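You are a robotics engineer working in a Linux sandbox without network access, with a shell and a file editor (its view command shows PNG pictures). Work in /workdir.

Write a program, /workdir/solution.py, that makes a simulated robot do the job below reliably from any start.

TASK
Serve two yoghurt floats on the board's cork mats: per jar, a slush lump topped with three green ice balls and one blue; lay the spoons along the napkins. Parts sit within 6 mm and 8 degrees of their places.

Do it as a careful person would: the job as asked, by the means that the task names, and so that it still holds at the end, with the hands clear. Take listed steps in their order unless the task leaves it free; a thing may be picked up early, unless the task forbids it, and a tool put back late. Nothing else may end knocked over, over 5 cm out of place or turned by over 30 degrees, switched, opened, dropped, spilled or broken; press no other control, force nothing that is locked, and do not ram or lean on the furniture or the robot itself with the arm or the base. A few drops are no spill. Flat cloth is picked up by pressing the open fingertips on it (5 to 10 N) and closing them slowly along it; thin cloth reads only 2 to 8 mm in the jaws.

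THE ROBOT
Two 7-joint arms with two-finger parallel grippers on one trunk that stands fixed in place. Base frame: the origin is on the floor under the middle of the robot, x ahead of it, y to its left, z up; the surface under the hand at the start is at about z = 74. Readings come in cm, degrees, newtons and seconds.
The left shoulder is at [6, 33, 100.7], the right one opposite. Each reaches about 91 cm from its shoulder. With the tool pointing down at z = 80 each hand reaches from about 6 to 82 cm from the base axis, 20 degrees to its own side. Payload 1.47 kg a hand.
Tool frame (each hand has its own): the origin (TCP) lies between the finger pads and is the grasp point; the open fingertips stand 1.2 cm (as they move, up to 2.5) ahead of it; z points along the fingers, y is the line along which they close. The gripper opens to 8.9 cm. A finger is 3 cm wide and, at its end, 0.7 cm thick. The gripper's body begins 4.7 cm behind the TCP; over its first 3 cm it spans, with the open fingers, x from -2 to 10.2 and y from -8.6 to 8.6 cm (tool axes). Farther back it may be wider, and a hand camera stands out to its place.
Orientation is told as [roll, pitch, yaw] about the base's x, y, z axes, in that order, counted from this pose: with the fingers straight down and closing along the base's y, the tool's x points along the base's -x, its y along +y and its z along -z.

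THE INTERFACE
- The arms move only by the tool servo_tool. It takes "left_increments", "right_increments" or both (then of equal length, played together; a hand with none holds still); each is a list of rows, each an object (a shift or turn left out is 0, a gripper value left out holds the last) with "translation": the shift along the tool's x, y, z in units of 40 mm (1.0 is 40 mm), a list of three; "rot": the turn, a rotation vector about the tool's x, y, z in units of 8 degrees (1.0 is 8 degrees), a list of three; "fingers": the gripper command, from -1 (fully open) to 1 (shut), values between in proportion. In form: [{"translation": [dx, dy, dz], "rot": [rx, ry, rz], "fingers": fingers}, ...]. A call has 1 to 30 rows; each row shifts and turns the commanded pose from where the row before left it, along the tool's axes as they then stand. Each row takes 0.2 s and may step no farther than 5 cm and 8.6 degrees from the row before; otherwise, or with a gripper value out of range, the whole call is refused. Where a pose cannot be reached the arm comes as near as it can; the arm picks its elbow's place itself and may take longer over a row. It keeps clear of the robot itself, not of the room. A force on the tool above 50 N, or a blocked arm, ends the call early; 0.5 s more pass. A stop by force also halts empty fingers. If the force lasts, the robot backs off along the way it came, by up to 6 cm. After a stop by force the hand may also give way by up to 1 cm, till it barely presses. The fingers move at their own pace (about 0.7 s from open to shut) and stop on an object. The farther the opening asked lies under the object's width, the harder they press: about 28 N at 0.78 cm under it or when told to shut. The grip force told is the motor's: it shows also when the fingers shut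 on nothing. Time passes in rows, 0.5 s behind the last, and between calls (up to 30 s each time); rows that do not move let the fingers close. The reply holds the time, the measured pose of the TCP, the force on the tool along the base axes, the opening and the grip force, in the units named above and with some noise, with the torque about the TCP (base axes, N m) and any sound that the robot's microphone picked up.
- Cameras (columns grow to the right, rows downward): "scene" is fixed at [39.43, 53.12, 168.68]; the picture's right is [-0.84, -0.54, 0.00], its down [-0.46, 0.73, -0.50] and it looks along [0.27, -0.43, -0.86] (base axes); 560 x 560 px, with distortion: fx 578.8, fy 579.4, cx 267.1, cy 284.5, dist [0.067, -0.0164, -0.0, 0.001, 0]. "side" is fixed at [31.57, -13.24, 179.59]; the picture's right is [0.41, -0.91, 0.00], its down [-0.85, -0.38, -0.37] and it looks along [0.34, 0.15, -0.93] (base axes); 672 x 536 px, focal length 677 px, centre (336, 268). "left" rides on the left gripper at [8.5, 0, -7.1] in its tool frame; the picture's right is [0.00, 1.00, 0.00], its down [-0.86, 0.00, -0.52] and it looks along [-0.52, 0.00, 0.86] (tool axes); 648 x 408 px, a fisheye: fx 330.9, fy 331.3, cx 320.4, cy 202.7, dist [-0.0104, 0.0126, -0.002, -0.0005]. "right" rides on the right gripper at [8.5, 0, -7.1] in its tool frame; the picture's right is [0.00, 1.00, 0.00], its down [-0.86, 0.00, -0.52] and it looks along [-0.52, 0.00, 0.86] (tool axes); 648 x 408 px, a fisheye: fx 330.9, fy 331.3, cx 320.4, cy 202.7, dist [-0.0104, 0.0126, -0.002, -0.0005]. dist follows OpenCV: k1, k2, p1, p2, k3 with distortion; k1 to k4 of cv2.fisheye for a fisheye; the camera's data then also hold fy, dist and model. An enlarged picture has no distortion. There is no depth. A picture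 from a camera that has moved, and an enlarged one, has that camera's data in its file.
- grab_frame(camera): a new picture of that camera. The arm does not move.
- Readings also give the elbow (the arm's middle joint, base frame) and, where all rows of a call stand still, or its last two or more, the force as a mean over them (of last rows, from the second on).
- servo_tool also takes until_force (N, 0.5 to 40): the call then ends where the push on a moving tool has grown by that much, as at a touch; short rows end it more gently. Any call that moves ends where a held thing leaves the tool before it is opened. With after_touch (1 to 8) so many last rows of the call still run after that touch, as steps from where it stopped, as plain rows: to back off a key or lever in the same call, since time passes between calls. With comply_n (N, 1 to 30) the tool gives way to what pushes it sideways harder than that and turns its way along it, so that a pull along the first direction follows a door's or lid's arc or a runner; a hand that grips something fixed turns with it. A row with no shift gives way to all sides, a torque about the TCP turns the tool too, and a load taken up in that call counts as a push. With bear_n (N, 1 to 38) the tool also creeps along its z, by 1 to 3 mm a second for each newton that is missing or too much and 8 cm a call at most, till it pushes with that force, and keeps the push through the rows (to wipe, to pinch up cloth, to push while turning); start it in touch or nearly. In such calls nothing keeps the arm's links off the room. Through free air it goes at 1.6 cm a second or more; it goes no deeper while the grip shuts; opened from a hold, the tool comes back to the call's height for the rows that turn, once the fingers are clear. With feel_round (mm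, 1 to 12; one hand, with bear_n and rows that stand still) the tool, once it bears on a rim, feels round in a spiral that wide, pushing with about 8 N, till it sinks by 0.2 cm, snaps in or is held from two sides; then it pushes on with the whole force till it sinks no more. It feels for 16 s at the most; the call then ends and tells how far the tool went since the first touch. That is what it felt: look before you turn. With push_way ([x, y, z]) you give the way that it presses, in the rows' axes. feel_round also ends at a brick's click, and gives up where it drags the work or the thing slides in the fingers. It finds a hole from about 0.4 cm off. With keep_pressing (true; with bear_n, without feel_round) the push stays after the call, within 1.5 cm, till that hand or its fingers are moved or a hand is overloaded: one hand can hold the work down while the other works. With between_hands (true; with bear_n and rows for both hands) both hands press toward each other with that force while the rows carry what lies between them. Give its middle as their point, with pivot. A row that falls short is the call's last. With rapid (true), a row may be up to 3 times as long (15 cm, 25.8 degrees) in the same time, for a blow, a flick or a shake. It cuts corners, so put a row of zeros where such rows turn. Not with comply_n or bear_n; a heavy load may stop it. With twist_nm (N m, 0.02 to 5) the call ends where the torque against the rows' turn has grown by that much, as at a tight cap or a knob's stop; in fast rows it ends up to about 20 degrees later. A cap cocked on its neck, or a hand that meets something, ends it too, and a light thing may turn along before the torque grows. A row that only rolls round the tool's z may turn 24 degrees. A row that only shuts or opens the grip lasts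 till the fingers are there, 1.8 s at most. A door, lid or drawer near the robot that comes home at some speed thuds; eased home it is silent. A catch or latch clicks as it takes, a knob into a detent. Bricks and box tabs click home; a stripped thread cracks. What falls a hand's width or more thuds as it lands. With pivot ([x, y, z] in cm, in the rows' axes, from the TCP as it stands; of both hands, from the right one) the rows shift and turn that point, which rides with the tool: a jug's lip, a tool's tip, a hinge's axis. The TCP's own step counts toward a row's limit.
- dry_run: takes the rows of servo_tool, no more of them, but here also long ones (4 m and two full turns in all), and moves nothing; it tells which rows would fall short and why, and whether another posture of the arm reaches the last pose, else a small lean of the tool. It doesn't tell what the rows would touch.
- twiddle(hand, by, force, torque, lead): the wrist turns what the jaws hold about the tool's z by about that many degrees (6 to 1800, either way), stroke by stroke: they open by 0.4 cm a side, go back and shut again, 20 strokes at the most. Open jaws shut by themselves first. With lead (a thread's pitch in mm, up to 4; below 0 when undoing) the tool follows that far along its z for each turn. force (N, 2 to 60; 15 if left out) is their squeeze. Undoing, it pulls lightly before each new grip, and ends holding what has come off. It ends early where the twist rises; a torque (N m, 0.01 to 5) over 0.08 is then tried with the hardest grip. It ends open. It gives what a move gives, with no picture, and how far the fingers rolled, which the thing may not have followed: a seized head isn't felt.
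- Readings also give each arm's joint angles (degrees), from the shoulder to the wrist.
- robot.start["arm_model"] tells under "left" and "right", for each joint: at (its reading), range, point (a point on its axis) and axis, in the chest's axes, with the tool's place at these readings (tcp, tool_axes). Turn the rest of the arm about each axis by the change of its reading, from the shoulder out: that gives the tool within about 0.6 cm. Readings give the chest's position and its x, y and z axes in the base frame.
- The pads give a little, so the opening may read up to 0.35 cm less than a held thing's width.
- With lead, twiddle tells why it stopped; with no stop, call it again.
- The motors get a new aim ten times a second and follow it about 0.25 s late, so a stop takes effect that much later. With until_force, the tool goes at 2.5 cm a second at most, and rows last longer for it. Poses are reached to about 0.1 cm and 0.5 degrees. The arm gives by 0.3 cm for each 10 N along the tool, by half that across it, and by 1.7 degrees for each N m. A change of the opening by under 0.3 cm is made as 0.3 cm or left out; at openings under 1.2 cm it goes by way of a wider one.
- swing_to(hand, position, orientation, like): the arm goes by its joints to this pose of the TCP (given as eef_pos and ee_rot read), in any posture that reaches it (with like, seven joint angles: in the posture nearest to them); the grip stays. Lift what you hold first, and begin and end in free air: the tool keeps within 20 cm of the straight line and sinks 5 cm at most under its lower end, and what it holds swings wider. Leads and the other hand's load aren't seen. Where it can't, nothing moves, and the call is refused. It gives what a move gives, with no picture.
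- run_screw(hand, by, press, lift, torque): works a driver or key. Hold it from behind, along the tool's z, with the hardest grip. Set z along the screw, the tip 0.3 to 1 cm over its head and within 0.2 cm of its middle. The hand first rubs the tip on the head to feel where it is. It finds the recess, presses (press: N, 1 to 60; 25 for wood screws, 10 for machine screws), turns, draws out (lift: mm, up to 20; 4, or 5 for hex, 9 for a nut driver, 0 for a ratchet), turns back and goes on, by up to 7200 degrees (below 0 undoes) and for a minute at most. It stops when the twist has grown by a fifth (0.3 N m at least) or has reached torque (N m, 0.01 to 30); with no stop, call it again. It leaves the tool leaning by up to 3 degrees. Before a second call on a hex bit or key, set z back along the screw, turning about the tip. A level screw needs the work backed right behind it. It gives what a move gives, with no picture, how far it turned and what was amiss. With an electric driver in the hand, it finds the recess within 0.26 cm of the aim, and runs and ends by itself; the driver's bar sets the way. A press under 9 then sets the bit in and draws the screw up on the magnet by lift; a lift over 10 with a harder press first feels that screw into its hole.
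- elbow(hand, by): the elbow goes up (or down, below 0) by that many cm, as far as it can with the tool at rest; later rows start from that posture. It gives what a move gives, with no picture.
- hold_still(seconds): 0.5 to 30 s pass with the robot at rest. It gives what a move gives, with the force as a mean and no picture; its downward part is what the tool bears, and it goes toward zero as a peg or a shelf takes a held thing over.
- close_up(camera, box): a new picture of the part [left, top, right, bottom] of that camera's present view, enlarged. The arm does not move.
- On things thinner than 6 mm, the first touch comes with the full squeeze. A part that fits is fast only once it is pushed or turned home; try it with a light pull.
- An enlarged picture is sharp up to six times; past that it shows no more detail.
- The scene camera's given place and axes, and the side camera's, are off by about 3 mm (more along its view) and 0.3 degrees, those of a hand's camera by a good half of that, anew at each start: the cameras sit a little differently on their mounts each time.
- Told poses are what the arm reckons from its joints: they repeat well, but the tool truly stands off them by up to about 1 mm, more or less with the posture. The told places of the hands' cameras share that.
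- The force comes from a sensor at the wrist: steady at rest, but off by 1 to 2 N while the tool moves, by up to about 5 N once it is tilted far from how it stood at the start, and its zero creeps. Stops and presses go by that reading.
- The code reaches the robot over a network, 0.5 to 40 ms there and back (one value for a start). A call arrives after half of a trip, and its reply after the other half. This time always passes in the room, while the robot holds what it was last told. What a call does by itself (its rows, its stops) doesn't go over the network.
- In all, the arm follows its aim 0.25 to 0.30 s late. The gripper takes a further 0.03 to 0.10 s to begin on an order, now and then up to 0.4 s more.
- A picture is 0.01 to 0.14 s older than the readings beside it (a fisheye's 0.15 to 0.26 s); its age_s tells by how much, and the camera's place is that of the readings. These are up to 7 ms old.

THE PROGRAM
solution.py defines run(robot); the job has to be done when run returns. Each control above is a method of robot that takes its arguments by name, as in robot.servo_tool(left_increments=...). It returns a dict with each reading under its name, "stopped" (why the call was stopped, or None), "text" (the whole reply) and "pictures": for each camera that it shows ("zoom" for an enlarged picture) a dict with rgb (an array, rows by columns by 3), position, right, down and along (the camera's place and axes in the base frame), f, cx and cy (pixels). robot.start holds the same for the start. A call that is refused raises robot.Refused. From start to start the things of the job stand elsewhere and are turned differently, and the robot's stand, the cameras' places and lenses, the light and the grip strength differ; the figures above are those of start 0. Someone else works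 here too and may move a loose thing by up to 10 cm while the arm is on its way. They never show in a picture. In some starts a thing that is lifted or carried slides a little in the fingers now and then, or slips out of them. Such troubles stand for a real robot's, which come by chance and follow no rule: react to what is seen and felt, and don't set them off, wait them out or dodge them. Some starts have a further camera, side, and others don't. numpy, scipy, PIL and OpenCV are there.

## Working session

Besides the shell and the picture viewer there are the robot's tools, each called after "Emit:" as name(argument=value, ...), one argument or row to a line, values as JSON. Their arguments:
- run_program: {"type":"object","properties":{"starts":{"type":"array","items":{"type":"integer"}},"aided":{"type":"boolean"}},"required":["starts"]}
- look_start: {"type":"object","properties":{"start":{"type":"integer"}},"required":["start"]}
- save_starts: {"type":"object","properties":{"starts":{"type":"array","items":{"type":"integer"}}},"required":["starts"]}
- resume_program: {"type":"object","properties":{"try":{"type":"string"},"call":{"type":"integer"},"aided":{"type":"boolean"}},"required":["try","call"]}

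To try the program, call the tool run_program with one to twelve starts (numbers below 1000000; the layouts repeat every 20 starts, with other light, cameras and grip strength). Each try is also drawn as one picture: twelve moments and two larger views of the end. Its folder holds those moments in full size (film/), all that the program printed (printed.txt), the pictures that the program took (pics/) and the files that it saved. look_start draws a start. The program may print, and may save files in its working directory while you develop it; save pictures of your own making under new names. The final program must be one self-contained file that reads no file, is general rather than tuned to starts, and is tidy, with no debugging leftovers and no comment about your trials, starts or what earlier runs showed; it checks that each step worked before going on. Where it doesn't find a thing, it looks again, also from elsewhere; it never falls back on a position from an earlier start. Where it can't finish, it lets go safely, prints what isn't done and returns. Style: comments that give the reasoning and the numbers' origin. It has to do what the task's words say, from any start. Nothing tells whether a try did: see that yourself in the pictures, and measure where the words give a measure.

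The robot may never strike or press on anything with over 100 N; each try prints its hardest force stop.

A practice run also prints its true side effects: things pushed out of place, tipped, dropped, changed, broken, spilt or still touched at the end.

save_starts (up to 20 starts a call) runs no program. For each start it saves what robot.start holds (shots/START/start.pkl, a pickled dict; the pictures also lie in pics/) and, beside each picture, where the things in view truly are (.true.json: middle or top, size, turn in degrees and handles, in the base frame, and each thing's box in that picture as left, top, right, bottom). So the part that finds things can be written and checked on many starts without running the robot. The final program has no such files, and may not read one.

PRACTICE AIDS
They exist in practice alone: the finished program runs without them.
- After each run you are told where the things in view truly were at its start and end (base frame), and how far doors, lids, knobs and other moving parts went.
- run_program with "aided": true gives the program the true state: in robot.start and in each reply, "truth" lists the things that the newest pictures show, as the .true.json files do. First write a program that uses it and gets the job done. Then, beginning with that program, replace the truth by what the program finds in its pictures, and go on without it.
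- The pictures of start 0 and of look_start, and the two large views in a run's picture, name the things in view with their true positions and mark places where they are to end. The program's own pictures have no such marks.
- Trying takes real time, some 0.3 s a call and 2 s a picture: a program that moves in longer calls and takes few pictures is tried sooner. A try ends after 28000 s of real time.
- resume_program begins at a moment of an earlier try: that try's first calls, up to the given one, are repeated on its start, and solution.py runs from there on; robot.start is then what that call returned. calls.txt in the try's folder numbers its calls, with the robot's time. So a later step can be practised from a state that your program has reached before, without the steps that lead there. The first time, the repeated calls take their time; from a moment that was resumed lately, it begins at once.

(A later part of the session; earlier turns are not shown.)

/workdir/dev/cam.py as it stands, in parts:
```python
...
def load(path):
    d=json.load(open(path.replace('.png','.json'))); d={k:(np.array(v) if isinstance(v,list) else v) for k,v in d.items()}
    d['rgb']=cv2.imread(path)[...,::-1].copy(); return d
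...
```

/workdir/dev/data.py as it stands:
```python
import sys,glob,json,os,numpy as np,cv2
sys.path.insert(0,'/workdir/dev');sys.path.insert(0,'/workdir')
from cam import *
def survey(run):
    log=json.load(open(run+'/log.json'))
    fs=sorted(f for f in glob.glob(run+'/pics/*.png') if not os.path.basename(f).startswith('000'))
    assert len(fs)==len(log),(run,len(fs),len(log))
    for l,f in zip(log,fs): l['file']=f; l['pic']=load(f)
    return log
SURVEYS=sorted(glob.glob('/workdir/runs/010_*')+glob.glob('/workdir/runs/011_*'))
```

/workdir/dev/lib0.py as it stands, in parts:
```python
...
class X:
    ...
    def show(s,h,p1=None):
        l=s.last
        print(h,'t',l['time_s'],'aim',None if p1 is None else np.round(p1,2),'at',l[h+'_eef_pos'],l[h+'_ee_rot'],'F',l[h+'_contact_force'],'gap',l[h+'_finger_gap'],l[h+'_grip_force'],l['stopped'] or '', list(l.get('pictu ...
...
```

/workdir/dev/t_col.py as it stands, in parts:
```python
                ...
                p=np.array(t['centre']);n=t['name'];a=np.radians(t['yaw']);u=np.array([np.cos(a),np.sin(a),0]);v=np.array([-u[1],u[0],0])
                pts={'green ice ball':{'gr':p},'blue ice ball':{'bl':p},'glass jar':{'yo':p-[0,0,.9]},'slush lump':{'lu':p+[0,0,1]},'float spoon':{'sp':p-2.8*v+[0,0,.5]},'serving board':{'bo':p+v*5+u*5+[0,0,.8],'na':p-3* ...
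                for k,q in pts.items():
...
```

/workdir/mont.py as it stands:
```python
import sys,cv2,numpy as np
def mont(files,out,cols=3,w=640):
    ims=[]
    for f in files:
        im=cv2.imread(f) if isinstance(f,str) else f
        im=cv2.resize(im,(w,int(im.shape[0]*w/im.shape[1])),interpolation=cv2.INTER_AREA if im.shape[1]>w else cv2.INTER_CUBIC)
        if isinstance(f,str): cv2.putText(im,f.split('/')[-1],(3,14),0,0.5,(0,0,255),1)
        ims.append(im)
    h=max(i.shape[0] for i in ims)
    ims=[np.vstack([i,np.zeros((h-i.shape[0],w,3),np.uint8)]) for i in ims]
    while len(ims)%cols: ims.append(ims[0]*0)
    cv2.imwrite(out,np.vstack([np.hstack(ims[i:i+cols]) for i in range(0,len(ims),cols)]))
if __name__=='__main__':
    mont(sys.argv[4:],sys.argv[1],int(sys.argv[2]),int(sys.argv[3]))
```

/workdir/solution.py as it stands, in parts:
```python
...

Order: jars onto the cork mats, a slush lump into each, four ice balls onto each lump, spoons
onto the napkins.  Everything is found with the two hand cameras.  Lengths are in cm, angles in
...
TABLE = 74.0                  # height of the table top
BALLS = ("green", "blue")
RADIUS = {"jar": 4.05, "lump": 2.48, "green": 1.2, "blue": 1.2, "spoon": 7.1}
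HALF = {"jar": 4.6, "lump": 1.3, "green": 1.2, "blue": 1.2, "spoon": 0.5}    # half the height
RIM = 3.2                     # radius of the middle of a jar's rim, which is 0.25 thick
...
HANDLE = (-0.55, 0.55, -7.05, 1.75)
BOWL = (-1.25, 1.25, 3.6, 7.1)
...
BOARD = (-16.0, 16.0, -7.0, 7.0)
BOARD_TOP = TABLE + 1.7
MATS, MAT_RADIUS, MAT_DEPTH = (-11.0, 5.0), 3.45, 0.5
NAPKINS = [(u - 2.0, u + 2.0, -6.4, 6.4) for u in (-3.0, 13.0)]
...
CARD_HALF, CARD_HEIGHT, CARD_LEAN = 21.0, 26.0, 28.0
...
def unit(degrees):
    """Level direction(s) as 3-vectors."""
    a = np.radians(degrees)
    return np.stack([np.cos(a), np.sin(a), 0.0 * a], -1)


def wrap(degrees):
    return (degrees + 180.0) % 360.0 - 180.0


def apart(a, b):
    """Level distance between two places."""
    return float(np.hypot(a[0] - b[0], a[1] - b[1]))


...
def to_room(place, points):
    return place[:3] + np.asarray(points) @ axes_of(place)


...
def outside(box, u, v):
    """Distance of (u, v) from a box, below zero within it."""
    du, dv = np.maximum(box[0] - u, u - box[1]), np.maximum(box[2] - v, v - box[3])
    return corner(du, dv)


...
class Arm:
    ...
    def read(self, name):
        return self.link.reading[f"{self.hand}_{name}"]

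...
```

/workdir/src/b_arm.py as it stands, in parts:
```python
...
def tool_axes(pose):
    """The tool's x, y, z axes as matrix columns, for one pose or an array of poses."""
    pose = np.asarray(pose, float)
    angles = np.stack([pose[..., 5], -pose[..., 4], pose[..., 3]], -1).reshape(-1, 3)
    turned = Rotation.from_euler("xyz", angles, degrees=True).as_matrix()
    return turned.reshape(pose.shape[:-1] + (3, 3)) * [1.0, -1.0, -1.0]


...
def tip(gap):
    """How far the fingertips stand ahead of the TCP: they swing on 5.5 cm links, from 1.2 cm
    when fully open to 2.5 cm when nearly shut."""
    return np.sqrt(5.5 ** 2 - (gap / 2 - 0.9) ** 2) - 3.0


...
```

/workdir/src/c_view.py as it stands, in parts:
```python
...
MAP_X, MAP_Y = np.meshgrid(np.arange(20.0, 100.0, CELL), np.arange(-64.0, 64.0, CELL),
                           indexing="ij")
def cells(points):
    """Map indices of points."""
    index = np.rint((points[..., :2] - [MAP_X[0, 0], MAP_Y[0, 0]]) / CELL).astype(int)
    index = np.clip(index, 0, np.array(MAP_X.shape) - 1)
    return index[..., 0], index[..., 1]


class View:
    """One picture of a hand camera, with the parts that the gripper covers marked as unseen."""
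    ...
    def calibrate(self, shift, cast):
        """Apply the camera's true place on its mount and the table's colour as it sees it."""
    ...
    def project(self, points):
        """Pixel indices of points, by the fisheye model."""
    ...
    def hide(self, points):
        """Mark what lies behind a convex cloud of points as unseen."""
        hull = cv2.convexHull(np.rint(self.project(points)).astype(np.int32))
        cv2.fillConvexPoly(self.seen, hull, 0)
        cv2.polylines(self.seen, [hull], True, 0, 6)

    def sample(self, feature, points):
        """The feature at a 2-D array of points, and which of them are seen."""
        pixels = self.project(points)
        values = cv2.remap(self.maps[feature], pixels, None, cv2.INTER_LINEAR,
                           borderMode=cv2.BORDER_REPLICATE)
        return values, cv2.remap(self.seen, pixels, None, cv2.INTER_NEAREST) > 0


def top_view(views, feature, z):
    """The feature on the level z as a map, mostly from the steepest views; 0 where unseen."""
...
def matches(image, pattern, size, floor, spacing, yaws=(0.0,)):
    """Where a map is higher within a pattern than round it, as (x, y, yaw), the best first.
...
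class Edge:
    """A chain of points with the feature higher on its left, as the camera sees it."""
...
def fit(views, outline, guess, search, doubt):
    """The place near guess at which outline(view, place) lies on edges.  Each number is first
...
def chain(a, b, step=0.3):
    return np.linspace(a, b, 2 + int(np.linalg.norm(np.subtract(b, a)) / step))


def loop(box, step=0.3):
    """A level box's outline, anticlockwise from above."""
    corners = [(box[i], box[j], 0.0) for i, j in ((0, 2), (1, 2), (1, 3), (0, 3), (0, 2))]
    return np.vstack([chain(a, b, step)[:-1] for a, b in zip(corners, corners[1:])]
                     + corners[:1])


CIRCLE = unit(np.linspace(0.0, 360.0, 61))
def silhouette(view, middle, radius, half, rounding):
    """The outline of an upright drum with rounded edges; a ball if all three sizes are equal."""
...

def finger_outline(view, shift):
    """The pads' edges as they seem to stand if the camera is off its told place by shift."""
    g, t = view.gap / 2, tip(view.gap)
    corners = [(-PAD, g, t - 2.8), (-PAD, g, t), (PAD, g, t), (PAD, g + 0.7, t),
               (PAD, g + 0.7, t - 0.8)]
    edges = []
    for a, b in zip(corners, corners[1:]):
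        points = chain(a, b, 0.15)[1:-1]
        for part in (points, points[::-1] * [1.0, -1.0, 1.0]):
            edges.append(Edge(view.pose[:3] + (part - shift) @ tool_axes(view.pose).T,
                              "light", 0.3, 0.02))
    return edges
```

View /workdir/m.png

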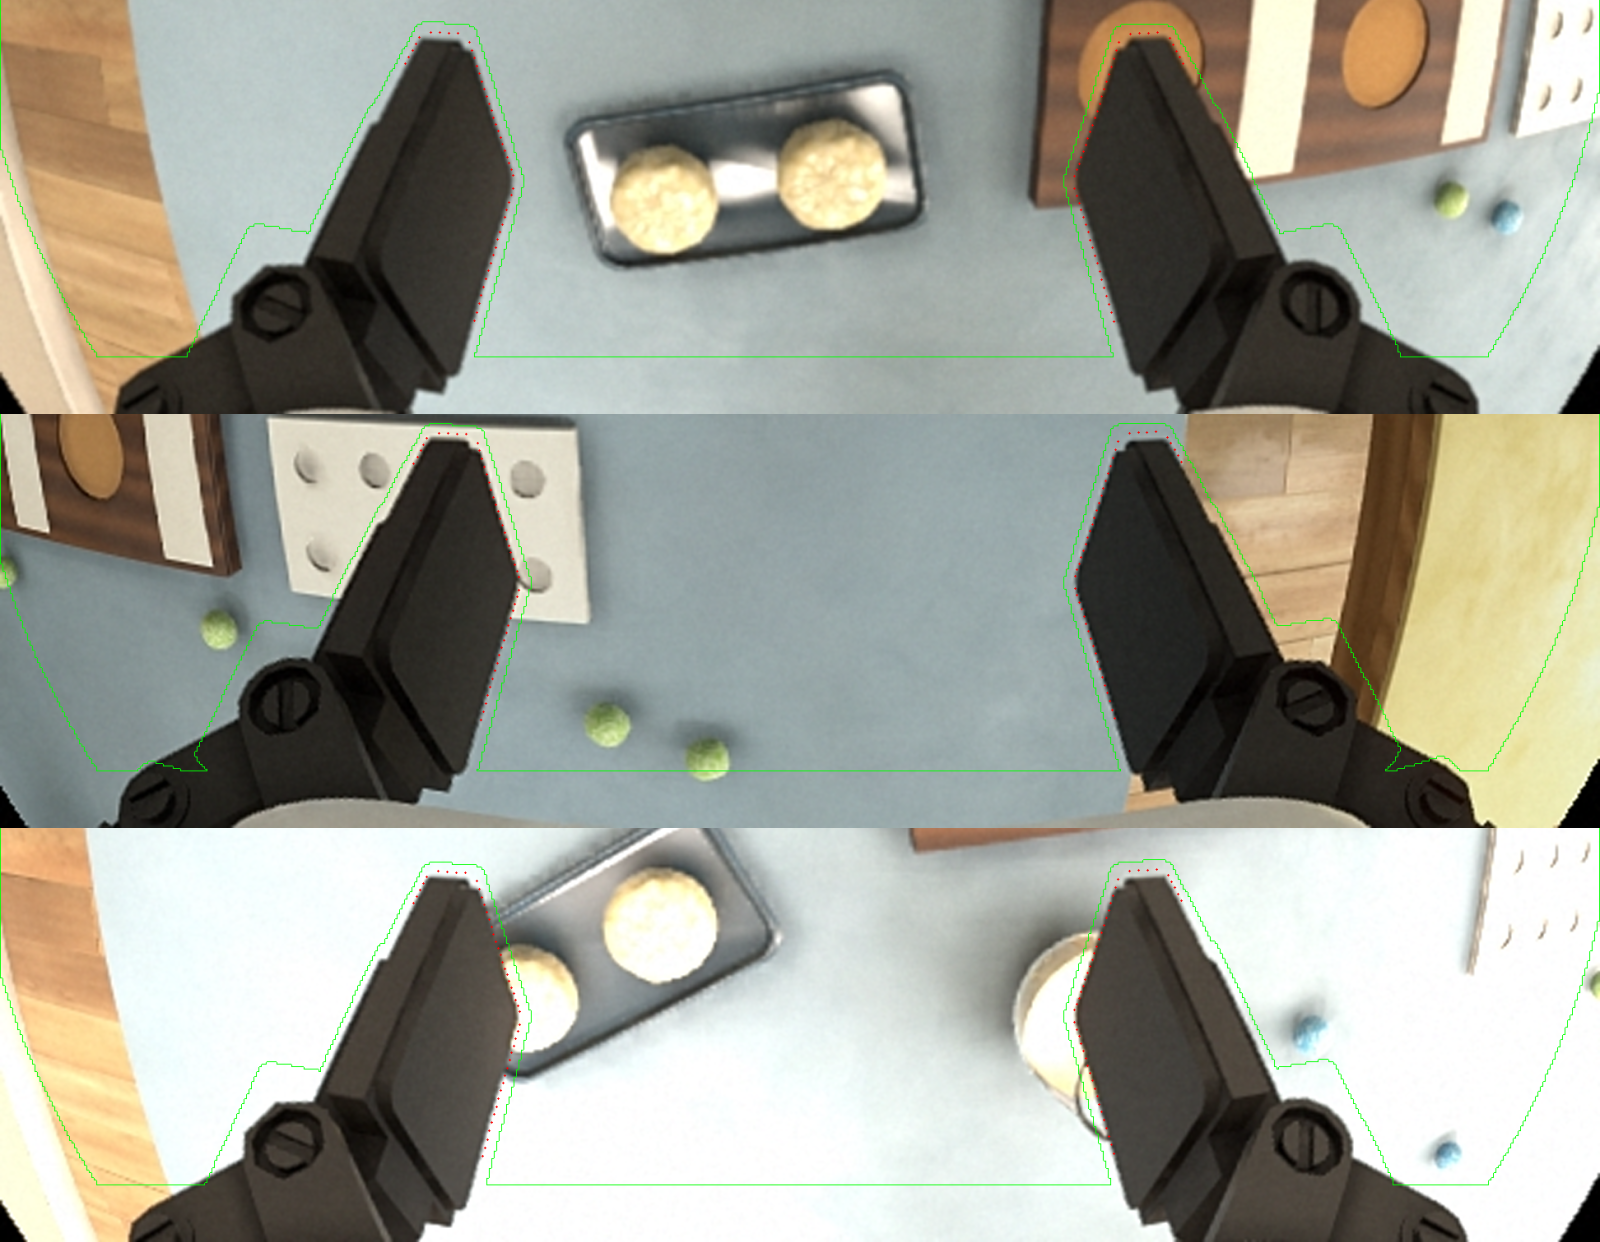

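```bash
cd /workdir/dev && cat > t_cal2.py <<'E'
from data import *
import pickle, solution as S
np.set_printoptions(precision=3,suppress=True,linewidth=200)
cams=[]
for s in list(range(40))+list(range(5040,5060)):
    d=pickle.load(open(f'../shots/{s}/start.pkl','rb'))
    for h in ('left','right'):
        r,p,y=d[h+'_ee_rot']
        pose=np.r_[d[h+'_eef_pos'],y+180,p,-r]
        cams.append([S.View(d['pictures'][h],pose,d[h+'_finger_gap'])])
sur=[]
for run in SURVEYS:
    log=survey(run)
    for h in ('left','right'): sur.append([S.View(l['pic'],np.array(l['pose']),l['gap']) for l in log if l['key'][0]==h])
def geo(view,shift,G):
    g=view.gap/2+G[0];t=S.tip(view.gap)+G[1]
    L=[((-G[2],g,t-2.6),(-G[2],g,t-.15)),((-G[2]+.15,g,t),(1.2,g,t)),((G[3],g+.25,t),(G[3],g+.6,t)),((G[3],g+G[4],t-.2),(G[3],g+G[4],t-2.2))]
    out=[]
    for a,b in L:
        P=S.chain(a,b,.15 if abs(a[1]-b[1])<.01 else .05)
        for part in (P,P[::-1]*[1,-1,1]): out.append(S.Edge(view.pose[:3]+(part-shift)@S.tool_axes(view.pose).T,'light',.3,.02))
    return out
G=np.array([0,0,1.5,1.4,.7])
for it in range(3):
    F=[S.fit(vs,lambda v,s:geo(v,s,G),[0,0,0],[.5,.5,.5],[.3,.3,.3]) for vs in cams+sur]
    sh=np.array([f.place for f in F]);ag=np.array([f.agree for f in F]);ok=ag>.55
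    m=sh[ok].mean(0);print('G',G,'ok',ok.sum(),'mean',m,'std',sh[ok].std(0),'agree',np.median(ag),np.median(ag[120:]),'sur mean',sh[120:].mean(0))
    vs=[]
    for c,s,o in zip(cams+sur,sh,ok):
        if o:
            for v in c: v.sh=s-m;vs.append(v)
    G=S.fit(vs,lambda v,G:geo(v,v.sh,G),G,[0]*5,[1]*5).place
    G=S.fit(vs,lambda v,G:geo(v,v.sh,G),G,[0]*5,[1]*5).place
print(G,S.tip(8.88),[round(v.gap,2) for v in vs[::20]])
E
time python3 t_cal2.py
```

```text
G [0.  0.  1.5 1.4 0.7] ok 138 mean [-0.118 -0.005  0.179] std [0.155 0.131 0.162] agree 0.8214285714285714 0.8325892857142858 sur mean [-0.196  0.011  0.172]Traceback (most recent call last):
  File "/workdir/dev/t_cal2.py", line 32, in <module>
    G=S.fit(vs,lambda v,G:geo(v,v.sh,G),G,[0]*5,[1]*5).place
      ~~~~~^^^^^^^^^^^^^^^^^^^^^^^^^^^^^^^^^^^^^^^^^^^
  File "/workdir/solution.py", line 453, in fit
    parts = [[np.concatenate(a) for a in zip(*profiles(view, outline, place, offsets))]
                                         ~~~^^^^^^^^^^^^^^^^^^^^^^^^^^^^^^^^^^^^^^^^^^
  File "/workdir/solution.py", line 440, in profiles
    moves = np.array([other[k].points - edge.points for other in nudged]) / 0.01
                      ~~~~~~~~~~~~~~~~^~~~~~~~~~~~~
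ValueError: operands could not be broadcast together with shapes (19,3) (18,3) 

real	0m10.388s
user	0m10.895s
sys	0m2.424s
```

```bash
cd /workdir/dev && sed -i 's/P=S.chain(a,b,.15 if abs(a\[1\]-b\[1\])<.01 else .05)/P=np.linspace(a,b,13)/' t_cal2.py && time python3 t_cal2.py
```

```text
G [0.  0.  1.5 1.4 0.7] ok 138 mean [-0.121 -0.004  0.181] std [0.153 0.131 0.161] agree 0.8333333333333334 0.8411458333333333 sur mean [-0.195  0.012  0.177]
G [ 0.012 -0.156  1.447  1.497  0.771] ok 140 mean [-0.002 -0.004  0.003] std [0.154 0.132 0.163] agree 0.9166666666666666 0.9010416666666666 sur mean [-0.058  0.011 -0.014]
G [ 0.025 -0.135  1.476  1.479  0.773] ok 140 mean [-0.    -0.004  0.   ] std [0.154 0.132 0.163] agree 0.9166666666666666 0.8997395833333333 sur mean [-0.057  0.011 -0.017]
[ 0.038 -0.111  1.506  1.458  0.775] 1.2093229859444135 [8.88, 8.89, 8.89, 8.89, 8.89, 8.88, 8.88, 8.88, 8.88, 8.88]
real	0m27.800s
user	0m35.339s
sys	0m2.162s
```

```bash
cd /workdir && python3 - <<'E'
s=open('/workdir/src/c_view.py').read()
a=s.index('def finger_outline')
s=s[:a]+'''def finger_outline(view, shift):
    """The edges of the fully open pads as they seem to stand if the camera is off its told place
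    by shift.  That is some 0.15 cm on each axis, as much as a ball has to spare in a jar."""
    inner, outer, end, side = 4.465, 5.24, 1.075, 1.48
    pieces = (((-side, inner, end - 2.6), (-side, inner, end - 0.15)),
              ((0.15 - side, inner, end), (1.2, inner, end)),
              ((side, inner + 0.25, end), (side, inner + 0.6, end)),
              ((side, outer, end - 0.2), (side, outer, end - 2.2)))
    chains = [np.linspace(a, b, 13) for a, b in pieces]
    chains += [points[::-1] * [1.0, -1.0, 1.0] for points in chains]
    return [Edge(view.pose[:3] + (points - shift) @ tool_axes(view.pose).T, "light", 0.3, 0.02)
            for points in chains]


def table_cast(views):
    """The table's colour in a camera: it fills most of the working area."""
    points = np.stack([MAP_X, MAP_Y, np.full_like(MAP_X, TABLE)], -1)[40:240:4, 56:-56:4]
    colours = []
    for view in views:
        columns, rows = np.rint(view.project(points.reshape(-1, 3))).astype(int).T
        above_fingers = (rows >= 0) & (rows < 240) & (columns > 40) & (columns < 600)
        at = rows[above_fingers], columns[above_fingers]
        colours.append(view.chroma[at][view.rgb[at].max(1) < 248])     # not burnt out
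    colours = np.concatenate(colours)
    cast = np.median(colours, 0)
    for _ in range(3):
        cast = np.median(colours[np.linalg.norm(colours - cast, axis=1) < 0.07], 0)
    return cast
'''
open('/workdir/src/c_view.py','w').write(s)
E
cat > src/d_find.py <<'E'


# ---------------------------------------------------------------------------------------------
# Finding the things: a coarse match on a top view gives candidates, and one counts only if its
# whole outline then fits the pictures at a height where such a thing can lie.

def outline_of(kind):
    """The function that gives a thing's edges, for a view and a place."""
    def ball(view, place):
        step = 0.2 if kind == "green" else 0.12
        return [Edge(silhouette(view, place[:3], 1.2, 1.2, 1.2), kind, step, 0.03)]

    def lump(view, place):
        return [Edge(silhouette(view, place[:3], RADIUS[kind], HALF[kind], 0.9), "slush", 0.25,
                     0.08)]

    def jar(view, place):
        rim = place[:3] + RIM * CIRCLE + [0.0, 0.0, HALF[kind] - 0.1]
        return [Edge(rim, "light", 0.12, 0.07, line=True)]

    def spoon(view, place):
        u0, u1, v0, v1 = BOWL
        bowl = CIRCLE[::2] * [u1, (v1 - v0) / 2, 0.0] + [0.0, (v0 + v1) / 2, 0.1]
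        return [Edge(to_room(place, loop(HANDLE, 0.2) + [0.0, 0.0, 0.2]), "tan", 0.12),
                Edge(to_room(place, bowl[::-1]), "light", 0.15, 0.06)]

    def board(view, place):
        cork = [MAT_RADIUS * CIRCLE + [u, 0.0, 0.0] for u in MATS]
        return ([Edge(to_room(place, loop(box)), "light", 0.5) for box in NAPKINS]
                + [Edge(to_room(place, mat), "tan", 0.2, 0.15) for mat in cork])

    def card(view, place):
        top = 6.0 * np.array([np.tan(np.radians(CARD_LEAN)), 0.0, 1.0])
        left, right = np.array([[0.0, CARD_HALF, 0.0], [0.0, -CARD_HALF, 0.0]])
        return [Edge(to_room(place, chain(a, b, 0.5)), "light", 0.15, 0.15)
                for a, b in ((left + top, left), (left, right), (right, right + top))]

    return {"jar": jar, "lump": lump, "spoon": spoon, "board": board, "card": card}.get(kind, ball)


def nearest(views, place, count):
    """The views that show a place from nearest, of those that show it at all."""
    around = place[:3] + 2.0 * CIRCLE[None, ::10]
    showing = [view for view in views if view.sample("light", around)[1].mean() > 0.3]
    return sorted(showing, key=lambda view: np.linalg.norm(view.eye - place[:3]))[:count]


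def colour(views, feature, place, radius):
    """The median of a feature over a level disc."""
    disc = place[:3] + np.linspace(0.2, 1.0, 4)[:, None, None] * radius * CIRCLE[::4]
    values, seen = views[0].sample(feature, disc)
    return float(np.median(values[seen])) if seen.any() else 0.0


def refit(views, kind, place, search=0.6):
    """The place of a thing that lies about at the given one, or None if it is not there."""
    views = nearest(views, place, 3)
    if not views:
        return None
    turn = 5.0 if kind == "spoon" else 0.0
    found = fit(views, outline_of(kind), place, (search, search, 0.0, turn), (1.0, 1.0, 0.3, 10.0))
    place = found.place
    if kind in BALLS:
        # The dish is as blue as a blue ball, but much darker.
        looks_right = (colour(views, kind, place, 0.8) > (0.25 if kind == "green" else 0.13)
                       and colour(views, "light", place, 0.8) > 0.55)
    elif kind == "lump":
        looks_right = (-0.04 < colour(views, "red", place, 1.8) < 0.27
                       and colour(views, "green", place, 1.8) < 0.22
                       and colour(views, "light", place, 1.8) > 0.7)
    elif kind == "jar":
        looks_right = colour(views, "light", place - [0.0, 0.0, 1.0, 0.0], 2.0) > 0.6
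    else:
        looks_right = colour(views, "cream", to_room(place, [0.0, -2.6, 0.4]), 0.35) > 0.35
    enough = {"jar": 0.35, "spoon": 0.55}.get(kind, 0.6)
    lowest = place[2] - HALF[kind] - TABLE
    refit.last = found, looks_right
    if looks_right and found.agree > enough and found.cover > 0.4 and -0.8 < lowest < 2.6:
        return place
    return None


def ring(inner, outer):
    return lambda u, v: (np.hypot(u, v) >= inner) & (np.hypot(u, v) <= outer)


def candidates(views, kind):
    """Rough places where a thing of the kind may lie."""
    def blobs(feature, z, top, radius, floor):
        image = np.clip(top_view(views, feature, z)[0] / top, 0.0, 1.0)
        within, around = ring(0.0, 0.85 * radius), ring(radius + 0.4, radius + 1.0)
        found = matches(image, lambda u, v: (within(u, v), around(u, v)), radius + 1.0, floor,
                        1.6 * radius)
        return [np.array([x, y, z, 0.0]) for x, y, _ in found]

    z = TABLE + HALF[kind]
    if kind in BALLS:
        return blobs(kind, z, 0.35 if kind == "green" else 0.22, RADIUS[kind], 0.25)
    if kind == "lump":
        return blobs("slush", z + 0.4, 0.9, RADIUS[kind], 0.15)
    if kind == "jar":
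        image = np.clip(top_view(views, "line", z + HALF[kind])[0] / 0.2, 0.0, 1.0)
        on, inner, outer = ring(3.0, 3.4), ring(2.3, 2.7), ring(3.7, 4.1)
        found = matches(image, lambda u, v: (on(u, v), inner(u, v) | outer(u, v)), 4.25, 0.1, 2.0)
        return [np.array([x, y, z, 0.0]) for x, y, _ in found]

    def handle(u, v):
        beside = outside((0.0, 0.0, -4.0, 4.0), u, v)
        return beside < 0.4, (beside > 0.65) & (beside < 1.15) & (np.abs(v) < 4.0)

    z += 1.0                  # between a spoon on the table and one on its rest
    found = matches(top_view(views, "tan", z)[0], handle, 4.5, 0.06, 3.0, np.arange(0, 180, 6.0))
    back = (HANDLE[2] + HANDLE[3]) / 2
    return [np.r_[[x, y, z] - back * unit(yaw + end + 90.0), yaw + end]
            for x, y, yaw in found for end in (0.0, 180.0)]


def find(views, kind):
    """The places of all things of a kind that the views show."""
    places = []
    for guess in candidates(views, kind):
        place = refit(views, kind, guess, 1.0)
        print("   ", kind, guess.round(1), getattr(refit, "last", None), place is not None) if DEBUG else 0
        if place is not None and all(apart(place, other) > 2.0 for other in places):
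            places.append(place)
    return places


def fit_board(views, guess, search):
    found = fit(views, outline_of("board"), guess, (search, search, 0.0, 4.0 * search),
                (1.0, 1.0, 0.01, 5.0))
    refit.last = found
    return found.place if found.agree > 0.6 and found.cover > 0.2 else None


def find_board(views):
    """The board is the one large reddish thing; its pale napkins tell its ends apart."""
    def pattern(u, v):
        edge = outside(BOARD, u, v)
        paper = np.min([outside(box, u, v) for box in NAPKINS], 0) < 0.0
        return (edge < 0.0) & ~paper, paper | ((edge > 0.0) & (edge < 1.0))

    image = np.clip((top_view(views, "red", BOARD_TOP)[0] - 0.12) / 0.2, 0.0, 1.0)
    for x, y, yaw in matches(image, pattern, 18.5, 0.3, 5.0, np.arange(0, 360, 8.0))[:3]:
        place = fit_board(views, [x, y, BOARD_TOP, yaw], 1.5)
        if place is not None:
            return place
    return None


def find_card(views):
    """The card is the only pale thing that wide; it faces the robot."""
    def pattern(u, v):
        edge = outside((0.0, 3.0, -CARD_HALF, CARD_HALF), u, v)
        return edge < 0.0, (edge > 0.0) & (edge < 2.0) & (u < 3.0)

    image = np.clip(top_view(views, "cream", TABLE)[0] / 0.15, 0.0, 1.0)
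    for x, y, yaw in matches(image, pattern, 23.5, 0.3, 5.0, np.arange(-30, 31, 3.0))[:3]:
        found = fit(views, outline_of("card"), [x, y, TABLE, yaw], (1.0, 1.5, 0.0, 2.0),
                    (1.0, 1.0, 0.01, 3.0))
        refit.last = found
        if found.agree > 0.4:
            return found.place
    return None
DEBUG=False
E
cat > dev/t_find.py <<'E'
from data import *
import solution as S,time
np.set_printoptions(precision=2,suppress=True,linewidth=200)
NAME={'glass jar':'jar','slush lump':'lump','green ice ball':'green','blue ice ball':'blue','float spoon':'spoon','serving board':'board'}
def views_of(log):
    out=[]
    for h in ('left','right'):
        vs=[S.View(l['pic'],np.array(l['pose']),l['gap']) for l in log if l['key'][0]==h]
        f=S.fit(vs,S.finger_outline,[0,0,0],[.5,.5,.5],[.3,.3,.3]);c=S.table_cast(vs)
        out+=[v.calibrate(f.place,c) for v in vs]
    return out
def hide_card(vs,card):
    top=S.CARD_HEIGHT*np.array([np.tan(np.radians(S.CARD_LEAN)),0,1.])
    for v in vs:
        for y in np.arange(-21,21,3.):
            P=np.array([[0,yy,0]+top*t for yy in (y,y+3) for t in np.linspace(0,1,8)])
            v.hide(S.to_room(card,P))
if __name__=='__main__':
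  S.DEBUG=len(sys.argv)>2
  for run in SURVEYS:
    if len(sys.argv)>1 and not run.endswith('start'+sys.argv[1]): continue
    log=survey(run); T=list({(t['name'],tuple(t['centre'])):t for l in log for t in l['truth']}.values())
    t0=time.time();vs=views_of(log)
    card=S.find_card(vs);print(run[-5:],'card',card,round(S.refit.last.agree,2),end=' ')
    hide_card(vs,card)
    b=S.find_board(vs);tb=[t for t in T if t['name']=='serving board'][0]
    print('board',(b-np.r_[tb['centre'],tb['yaw']])[:2],round(S.wrap(b[3]-tb['yaw']),1),round(S.refit.last.agree,2))
    for k in sys.argv[2:] or ('jar','lump','green','blue','spoon'):
        P=S.find(vs,k);tt=[np.r_[t['centre'],t['yaw']] for t in T if NAME.get(t['name'])==k]
        o=[]
        for t in tt:
            m=[p for p in P if S.apart(p,t)<1.5]
            o.append('MISS%s'%t if not m else str((m[0]-t)[:3])+(' %.1f'%S.wrap(m[0][3]-t[3]) if k=='spoon' else ''))
        o+=['FALSE%s'%p for p in P if min(S.apart(p,t) for t in tt)>=1.5]
        print('  ',k,*o)
    print('   t',round(time.time()-t0,1))
E
cat src/[a-z]_*.py > solution.py; cd dev; python3 t_find.py
```

```text
art26 card [85.13 -6.62 74.    2.23] 0.96 board [-0.08 -0.01] 0.3 0.94
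   jar [-0.04 -0.02 -0.07] [-0.04 -0.    0.1 ]
   lump [-0.19 -0.06  0.04] [-0.01 -0.16  0.  ]
   green [-0.16 -0.01 -0.02] MISS[ 51.1 -11.8  75.2  31. ] MISS[  33.7  -27.9   75.2 -101. ] [-0.04  0.01  0.14] MISS[ 51.4 -31.1  75.7  -2. ] [-0.1   0.03  0.04]
   blue MISS[ 48.9 -42.2  75.2 130. ] [ 0.28 -0.1   0.01]
   spoon MISS[ 70.8 -23.1  76.1 -81. ] [-0.11 -0.07  0.07] 0.3 FALSE[ 66.01 -30.66  74.89  99.1 ] FALSE[38.34 -4.5  75.31 98.84] FALSE[30.46  7.11 75.36 99.72] FALSE[ 35.7    8.01  75.36 279.77] FALSE[35.69 -4.85 75.38 97.79] FALSE[ 33.46   7.61  75.38 100.45] FALSE[ 37.76   8.38  75.37 280.02] FALSE[30.6  -5.53 75.48 97.44]
   t 4.1
tart5 card [84.62 -5.3  74.   -0.59] 0.61 board [ 0.22 -0.11] 0.1 0.87
   jar [0.15 0.04 0.03] [0.19 0.05 0.11] FALSE[49.64 31.32 78.64  0.  ]
   lump [ 0.15 -0.09  0.25] [ 0.08 -0.11  0.26]
   green MISS[ 70.8   2.6  75.2 158. ] MISS[ 78.9 -33.7  75.2   3. ] [-0.02 -0.19  0.22] MISS[  42.6  -30.6   75.2 -173. ] MISS[ 36.1 -21.4  75.2  99. ] [-0.02 -0.12  0.05]
   blue [-0.2  -0.15 -0.05] MISS[ 35.7 -27.1  75.2 -95. ]
   spoon MISS[ 73.9 -23.3  76.1 -95. ] MISS[ 73.5 -28.4  76.1 -95. ]
   t 4.0
art27 card [82.47 10.39 74.    3.38] 0.99 board [0.01 0.03] 0.1 0.94
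   jar [-0.06  0.14  0.03] [ 0.07 -0.01  0.04]
   lump [-0.11 -0.13  0.33] [-0.09 -0.05  0.34]
   green [ 0.01 -0.05  0.04] [-0.07 -0.08  0.03] [ 0.   -0.01  0.08] [ 0.04  0.06 -0.15] [ 0.04 -0.02 -0.03] [ 0.04 -0.11  0.06]
   blue [-0.07 -0.07  0.06] [ 0.   -0.02 -0.01]
   spoon MISS[ 73.7 -20.1  76.1 -98. ] MISS[ 73.  -25.2  76.1 -98. ]
   t 3.8
art35 card [85.73 -3.15 74.    3.49] 0.98 board [-0.02 -0.04] -0.4 0.94
   jar [-0.03 -0.07  0.11] [0.03 0.   0.12]
   lump [-0.25 -0.    0.22] [-0.2  -0.08  0.28]
   green [-0.06  0.04  0.01] [0.06 0.02 0.12] [ 0.03 -0.03  0.06] [-0.11 -0.04  0.17] [0.04 0.02 0.07] [-0.08  0.05  0.06]
   blue [ 0.   -0.08  0.19] MISS[ 67.5 -13.1  75.2  12. ]
   spoon MISS[ 74.4 -25.3  76.1 -84. ] [-0.24 -0.01  0.18] -0.4 FALSE[40.26 15.34 75.34 89.27] FALSE[ 69.49 -31.02  76.29  95.34]
   t 3.8
art37 card [86.39 -9.27 74.   -0.39] 0.97 board [0.05 0.01] 0.5 0.94
   jar [-0.02  0.11  0.05] [-0.    0.06  0.12]
   lump [ 0.02 -0.02  0.29] [ 0.05 -0.04  0.22]
   green [-0.01 -0.   -0.12] [-0.08 -0.03 -0.12] [ 0.01  0.03 -0.04] [-0.01 -0.06  0.18] [-0.02 -0.09  0.08] [-0.07 -0.07  0.05]
   blue [-0.02  0.01  0.06] [-0.07 -0.1  -0.13]
   spoon MISS[  71.2  -31.    76.1 -110. ] MISS[  69.4  -35.9   76.1 -110. ]
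   t 3.9
t5046 card [85.21 -6.85 74.    1.98] 0.94 board [-0.04 -0.1 ] 0.1 0.96
   jar [ 0.01 -0.04  0.06] [ 0.   -0.19  0.21]
   lump [-0.16 -0.19  0.18] [ 0.01 -0.34  0.14]
   green [-0.06 -0.12  0.19] [-0.15 -0.07  0.15] [-0.05 -0.09  0.16] [-0.07 -0.03  0.16] [-0.09 -0.02 -0.07] [ 0.   -0.04  0.08]
   blue [-0.06  0.02  0.05] [-0.12 -0.02 -0.07]
   spoon MISS[ 70.8 -23.1  76.1 -81. ] MISS[ 71.6 -28.3  76.1 -81. ]
   t 4.2
t5049 card [83.39 -9.74 74.   -5.15] 0.97 board [0.11 0.05] 0.5 0.94
   jar [-0.01 -0.    0.07] [0.03 0.05 0.06]
   lump [-0.11  0.1   0.06] [-0.12 -0.06  0.28]
   green [ 0.04 -0.   -0.02] [ 0.08 -0.08 -0.  ] [ 0.03  0.01 -0.02] [ 0.07 -0.03  0.09] [ 0.11  0.01 -0.04] [ 0.11 -0.04 -0.03]
   blue [-0.   -0.05  0.14] [ 0.14 -0.09  0.07]
   spoon MISS[ 71.4 -26.4  76.1 -87. ] [ 0.04 -0.06  0.12] 0.1 FALSE[ 68.6    3.16  74.99 173.4 ] FALSE[ 69.35   9.6   74.95 353.1 ] FALSE[ 69.05   6.97  74.99 353.13] FALSE[ 66.36 -31.94  76.23  92.84]
   t 4.3
t5051 card None 0.16 Traceback (most recent call last):
  File "/workdir/dev/t_find.py", line 25, in <module>
    hide_card(vs,card)
    ~~~~~~~~~^^^^^^^^^
  File "/workdir/dev/t_find.py", line 17, in hide_card
    v.hide(S.to_room(card,P))
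           ~~~~~~~~~^^^^^^^^
  File "/workdir/solution.py", line 67, in to_room
    return place[:3] + np.asarray(points) @ axes_of(place)
           ~~~~~^^^^
TypeError: 'NoneType' object is not subscriptable
```

```bash
cd /workdir/dev; python3 t_find.py 5 green | cut -c1-200; cat > t_top.py <<'E'
from t_find import *
from mont import mont
run=[r for r in SURVEYS if r.endswith('start'+sys.argv[1])][0]
vs=views_of(survey(run));ims=[]
for a in sys.argv[2:]:
    f,z,lo,hi=a.split(',');im,_=S.top_view(vs,f,float(z))
    ims.append(cv2.cvtColor(np.clip((im[::-1,::-1]-float(lo))/(float(hi)-float(lo))*255,0,255).astype(np.uint8),cv2.COLOR_GRAY2BGR))
mont(ims,'/workdir/m.png',2,900)
E
python3 t_top.py 5 green,75.2,-.1,.4 tan,75.5,0,1 light,74,0,1.7 tint,74,0,.2
```

```text
tart5 card [84.62 -5.3  74.   -0.59] 0.61 board [ 0.22 -0.11] 0.1 0.87
    green [ 36.2 -21.2  75.2   0. ] (Fit(place=array([ 36.05, -21.62,  75.17,   0.  ]), agree=0.5777777777777777, cover=1.0), True) False
    green [71.   2.8 75.2  0. ] (Fit(place=array([71.02,  2.52, 75.1 ,  0.  ]), agree=0.5111111111111111, cover=1.0), True) False
    green [ 42.8 -30.2  75.2   0. ] (Fit(place=array([ 42.54, -30.71,  75.21,   0.  ]), agree=0.6, cover=1.0), True) False
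    green [ 42.2 -11.2  75.2   0. ] (Fit(place=array([ 42.08, -11.52,  75.25,   0.  ]), agree=0.6055555555555555, cover=1.0), True) True
    green [ 79.  -33.8  75.2   0. ] (Fit(place=array([ 78.76, -33.95,  75.27,   0.  ]), agree=0.5388888888888889, cover=1.0), True) False
    green [45.8 -1.2 75.2  0. ] (Fit(place=array([45.48, -1.69, 75.42,  0.  ]), agree=0.6551724137931034, cover=1.0), True) True
    green [ 35.  -63.2  75.2   0. ] (Fit(place=array([ 35.11, -63.6 ,  75.22,   0.  ]), agree=0.016666666666666666, cover=1.0), False) False
    green [ 87.5 -63.2  75.2   0. ] (Fit(place=array([ 87.73, -63.9 ,  75.25,   0.  ]), agree=0.10784313725490197, cover=1.0), False) False
    green [ 27.5 -63.2  75.2   0. ] (Fit(place=array([ 27.37, -63.6 ,  75.23,   0.  ]), agree=0.03333333333333333, cover=1.0), False) False
    green [ 37.5 -63.2  75.2   0. ] (Fit(place=array([ 37.18, -63.64,  75.22,   0.  ]), agree=0.0, cover=1.0), False) False
   green MISS[ 70.8   2.6  75.2 158. ] MISS[ 78.9 -33.7  75.2   3. ] [-0.02 -0.19  0.22] MISS[  42.6  -30.6   75.2 -173. ] MISS[ 36.1 -21.4  75.2  99. ] [-0.02 -0.12  0.05]
   t 2.2
```

View /workdir/m.png

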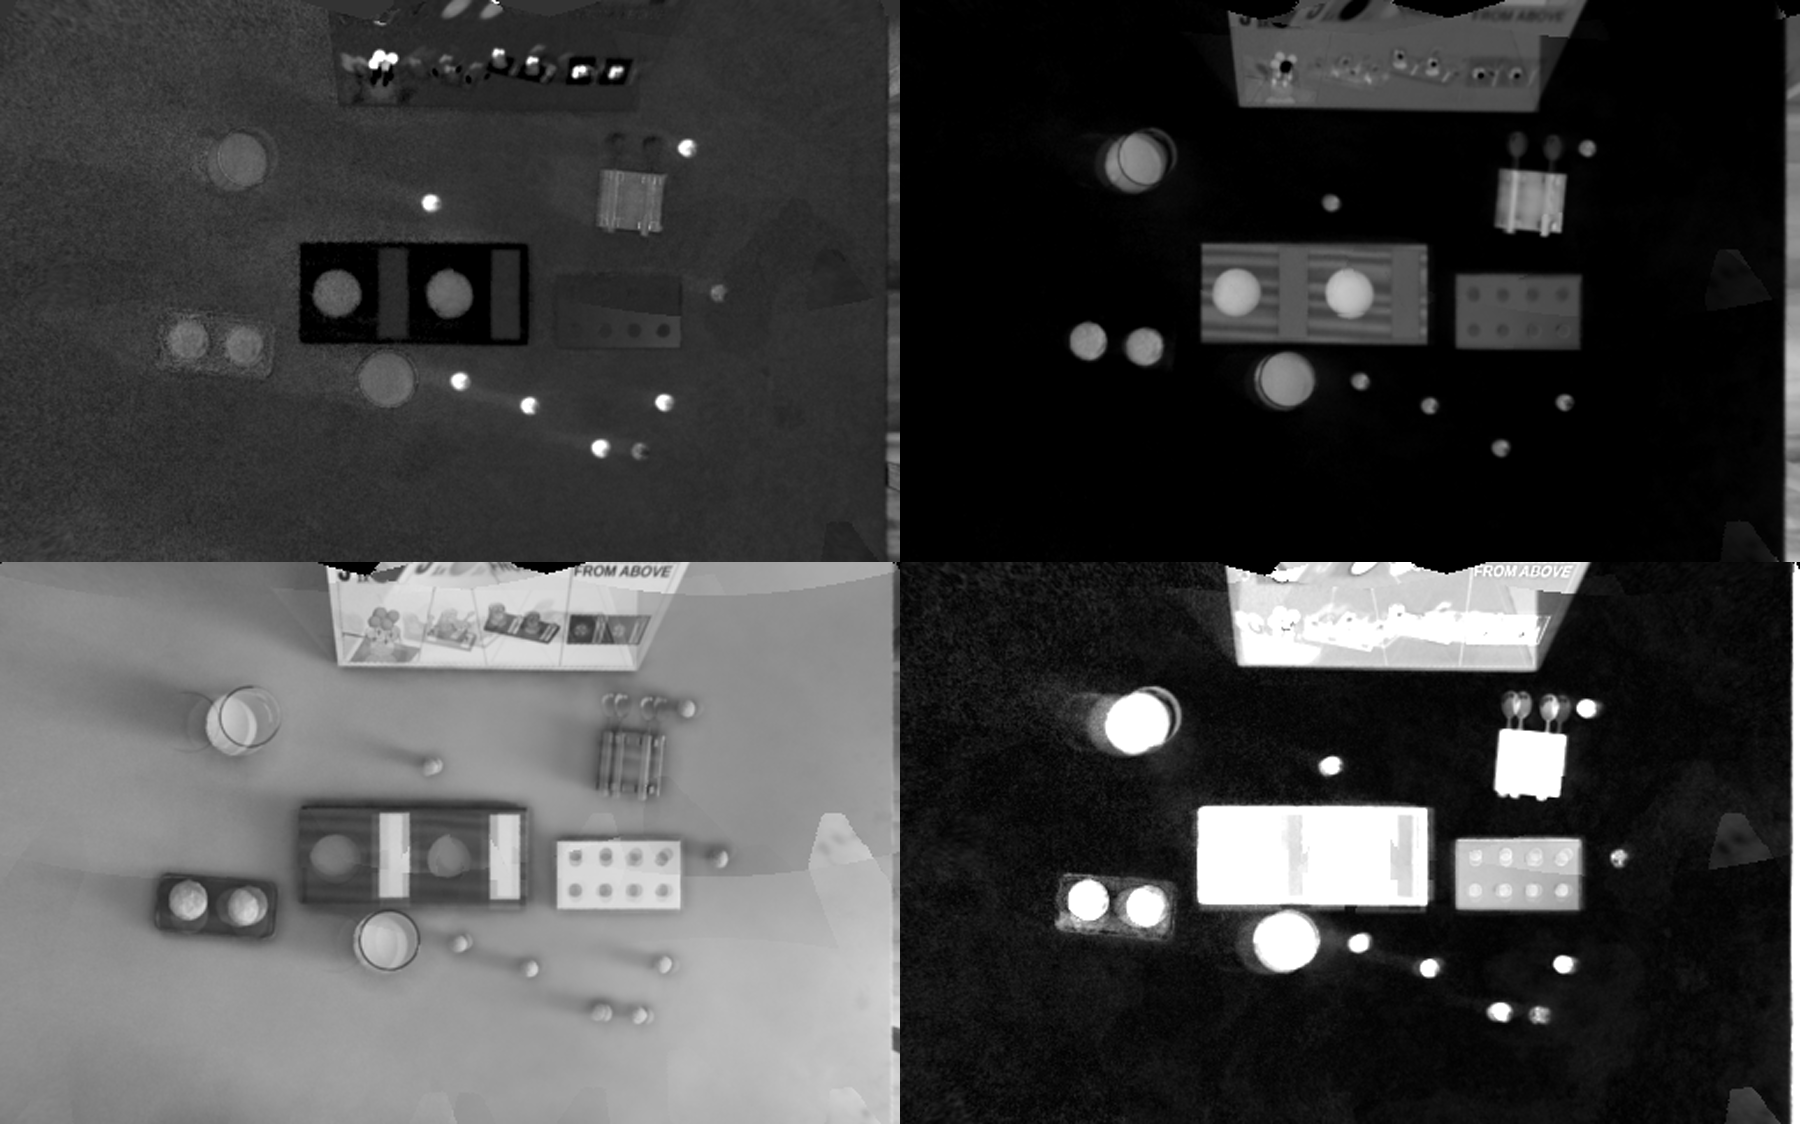

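```bash
cd /workdir/dev; cat > t_reg.py <<'E'
from t_find import *
for run in SURVEYS:
    log=survey(run); T=list({(t['name'],tuple(t['centre'])):t for l in log for t in l['truth']}.values())
    vs=views_of(log);o=[]
    for l,v in zip(log,vs):
        e=[]
        for t in T:
            if NAME.get(t['name'])!='green': continue
            p=np.r_[t['centre'],0]
            if np.linalg.norm(p[:3]-v.eye)>52: continue
            f=S.fit([v],S.outline_of('green'),p,(1,1,0,0),(1,1,.001,1))
            if f.cover>.9 and f.agree>.6: e.append((f.place-p)[:2])
        o.append(l['key'][0][0]+str(l['key'][1])+(str(np.mean(e,0)) if e else '-'))
    print(run[-5:],*o)
E
python3 t_reg.py; cat ../runs/010_start5/calls.txt | cut -c1-150; cat ../runs/010_start5/pics/016_right.json
```

```text
art26 l0- r0- l1[-0.16  0.01] r1[-0.14 -0.14] l2[-0.12  0.02] r2[-0.17 -0.02] r3[-0.07 -0.08] l3[ 0.06 -0.07]
tart5 l0- r0[ 0.27 -0.05] l1[ 0.24 -0.05] r1[ 0.33 -0.29] l2[-0.05 -0.16] r2[-0.13 -0.21] r3[-0.08 -0.17] l3[-0.07 -0.15]
art27 l0[-0.01 -0.1 ] r0[-0.57  0.2 ] l1[-0.06 -0.01] r1[-0.06 -0.08] l2[ 0.05 -0.07] r2[ 0.07 -0.04] r3[-0.01 -0.08] l3[ 0.   -0.09]
art35 l0- r0- l1[-0.23 -0.14] r1[-0.18 -0.14] l2[-0.02 -0.09] r2[0.01 0.09] r3[-0.07  0.07] l3[-0.09 -0.12]
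art37 l0- r0- l1[ 0.22 -0.09] r1- l2[-0.03 -0.02] r2[-0.04 -0.02] r3[-0.05 -0.02] l3[-0.01 -0.04]
t5046 l0- r0- l1[-0.19 -0.33] r1[-0.17 -0.32] l2[-0.09 -0.05] r2[-0.04 -0.03] r3[-0.11 -0.02] l3[-0.11 -0.06]
t5049 l0- r0- l1[-0.05  0.08] r1[-0.07 -0.  ] l2[ 0.1  -0.03] r2[ 0.09 -0.02] r3[0.03 0.03] l3[ 0.04 -0.04]
t5051 l0[-0.16 -0.04] r0- l1[-0.1   0.16] r1[-0.09 -0.05] l2[-0.11  0.  ] r2[-0.08 -0.01] r3[-0.09  0.01] l3[-0.11 -0.06]
t5052 l0[-0.08  0.09] r0[-0.16  0.03] l1[-0.08  0.01] r1[-0.08  0.01] l2[0.02 0.07] r2[-0.02  0.03] r3[0.02 0.06] l3[0.05 0.06]
t5058 l0- r0- l1[ 0.02 -0.03] r1[ 0.01 -0.07] l2[ 0.02 -0.11] r2[0.02 0.11] r3[-0.07  0.02] l3[ 0.05 -0.07]
1 6.0 s servo_tool
2 7.0 s hold_still
3 7.0 s grab_frame
4 7.1 s grab_frame
5 9.9 s servo_tool
6 10.9 s hold_still
7 10.9 s grab_frame
8 10.9 s grab_frame
9 13.5 s servo_tool
10 14.5 s hold_still
11 14.5 s grab_frame
12 16.9 s servo_tool
13 17.9 s hold_still
14 17.9 s grab_frame
15 20.9 s servo_tool
16 21.9 s hold_still
17 21.9 s grab_frame
18 24.4 s servo_tool
19 25.5 s hold_still
20 25.5 s grab_frame
{"position": [73.93, -11.97, 110.95], "right": [0.1747, -0.9846, 0.0021], "down": [-0.9831, -0.1744, 0.056], "along": [-0.0548, -0.0119, -0.9985], "f": 330.9, "cx": 320.4, "cy": 202.7, "fy": 331.3, "dist": [-0.0104, 0.0126, -0.002, -0.0005], "model": "fisheye", "age_s": 0.182}
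```

```bash
cd /workdir/dev; python3 - <<'E'
from t_find import *
log=survey('/workdir/runs/010_start5');vs=views_of(log)
P=np.array([[[58,-53,74.]]])
for v in vs: print(v.eye,v.project(P),v.sample('light',P))
P=np.stack([S.MAP_X,S.MAP_Y,S.MAP_X*0+74],-1)
i=S.cells(np.array([58,-53,74.]))
for v in vs:
    a,b=v.sample('light',P);print(a[i],b[i])
E
```

```text
[ 41.92  37.95 111.04] [[[719.44  88.11]]] (array([[1.03]], dtype=float32), array([[False]]))
[ 72.    38.06 110.75] [[[709.1  251.35]]] (array([[0.96]], dtype=float32), array([[False]]))
[ 73.89  11.96 110.95] [[[673.43 217.09]]] (array([[1.57]], dtype=float32), array([[False]]))
[ 43.83  12.03 111.08] [[[659.69   5.82]]] (array([[0.01]], dtype=float32), array([[False]]))
[ 42.19 -37.94 111.2 ] [[[447.11 -12.82]]] (array([[1.2]], dtype=float32), array([[False]]))
[ 72.18 -37.86 111.04] [[[442.02 299.01]]] (array([[0.25]], dtype=float32), array([[False]]))
[ 74.05 -11.78 111.16] [[[563.2  337.13]]] (array([[1.34]], dtype=float32), array([[ True]]))
[ 44.09 -12.01 111.11] [[[607.98  92.42]]] (array([[1.12]], dtype=float32), array([[ True]]))
1.0344957 False
0.9623284 False
1.5706053 False
0.006949514 False
1.198259 False
0.2521438 False
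1.337645 True
1.1206951 True
```

```bash
cd /workdir/dev; cat > t_sp.py <<'E'
from t_find import *
from mont import mont
ims=[]
for run in SURVEYS:
    log=survey(run); T=list({(t['name'],tuple(t['centre'])):t for l in log for t in l['truth']}.values())
    vs=views_of(log);sp=[np.r_[t['centre'],t['yaw']] for t in T if t['name']=='float spoon']
    m=np.mean(sp,0);v=S.nearest(vs,m,1)[0]
    U,V=np.meshgrid(np.arange(-6,6,.06),np.arange(9,-9,-.06));P=S.to_room(m,np.stack([U,V,U*0+.2],-1))
    rgb=cv2.remap(v.picture['rgb'][...,::-1].copy(),v.project(P),None,cv2.INTER_CUBIC)
    g=lambda f,a,b:cv2.cvtColor(np.clip((v.sample(f,P)[0]-a)/(b-a)*255,0,255).astype(np.uint8),cv2.COLOR_GRAY2BGR)
    ims.append(np.vstack([rgb,g('tan',0,1),g('cream',-.05,.3)]))
mont(ims,'/workdir/m.png',10,200)
E
python3 t_sp.py
```

```text
(no output)
```

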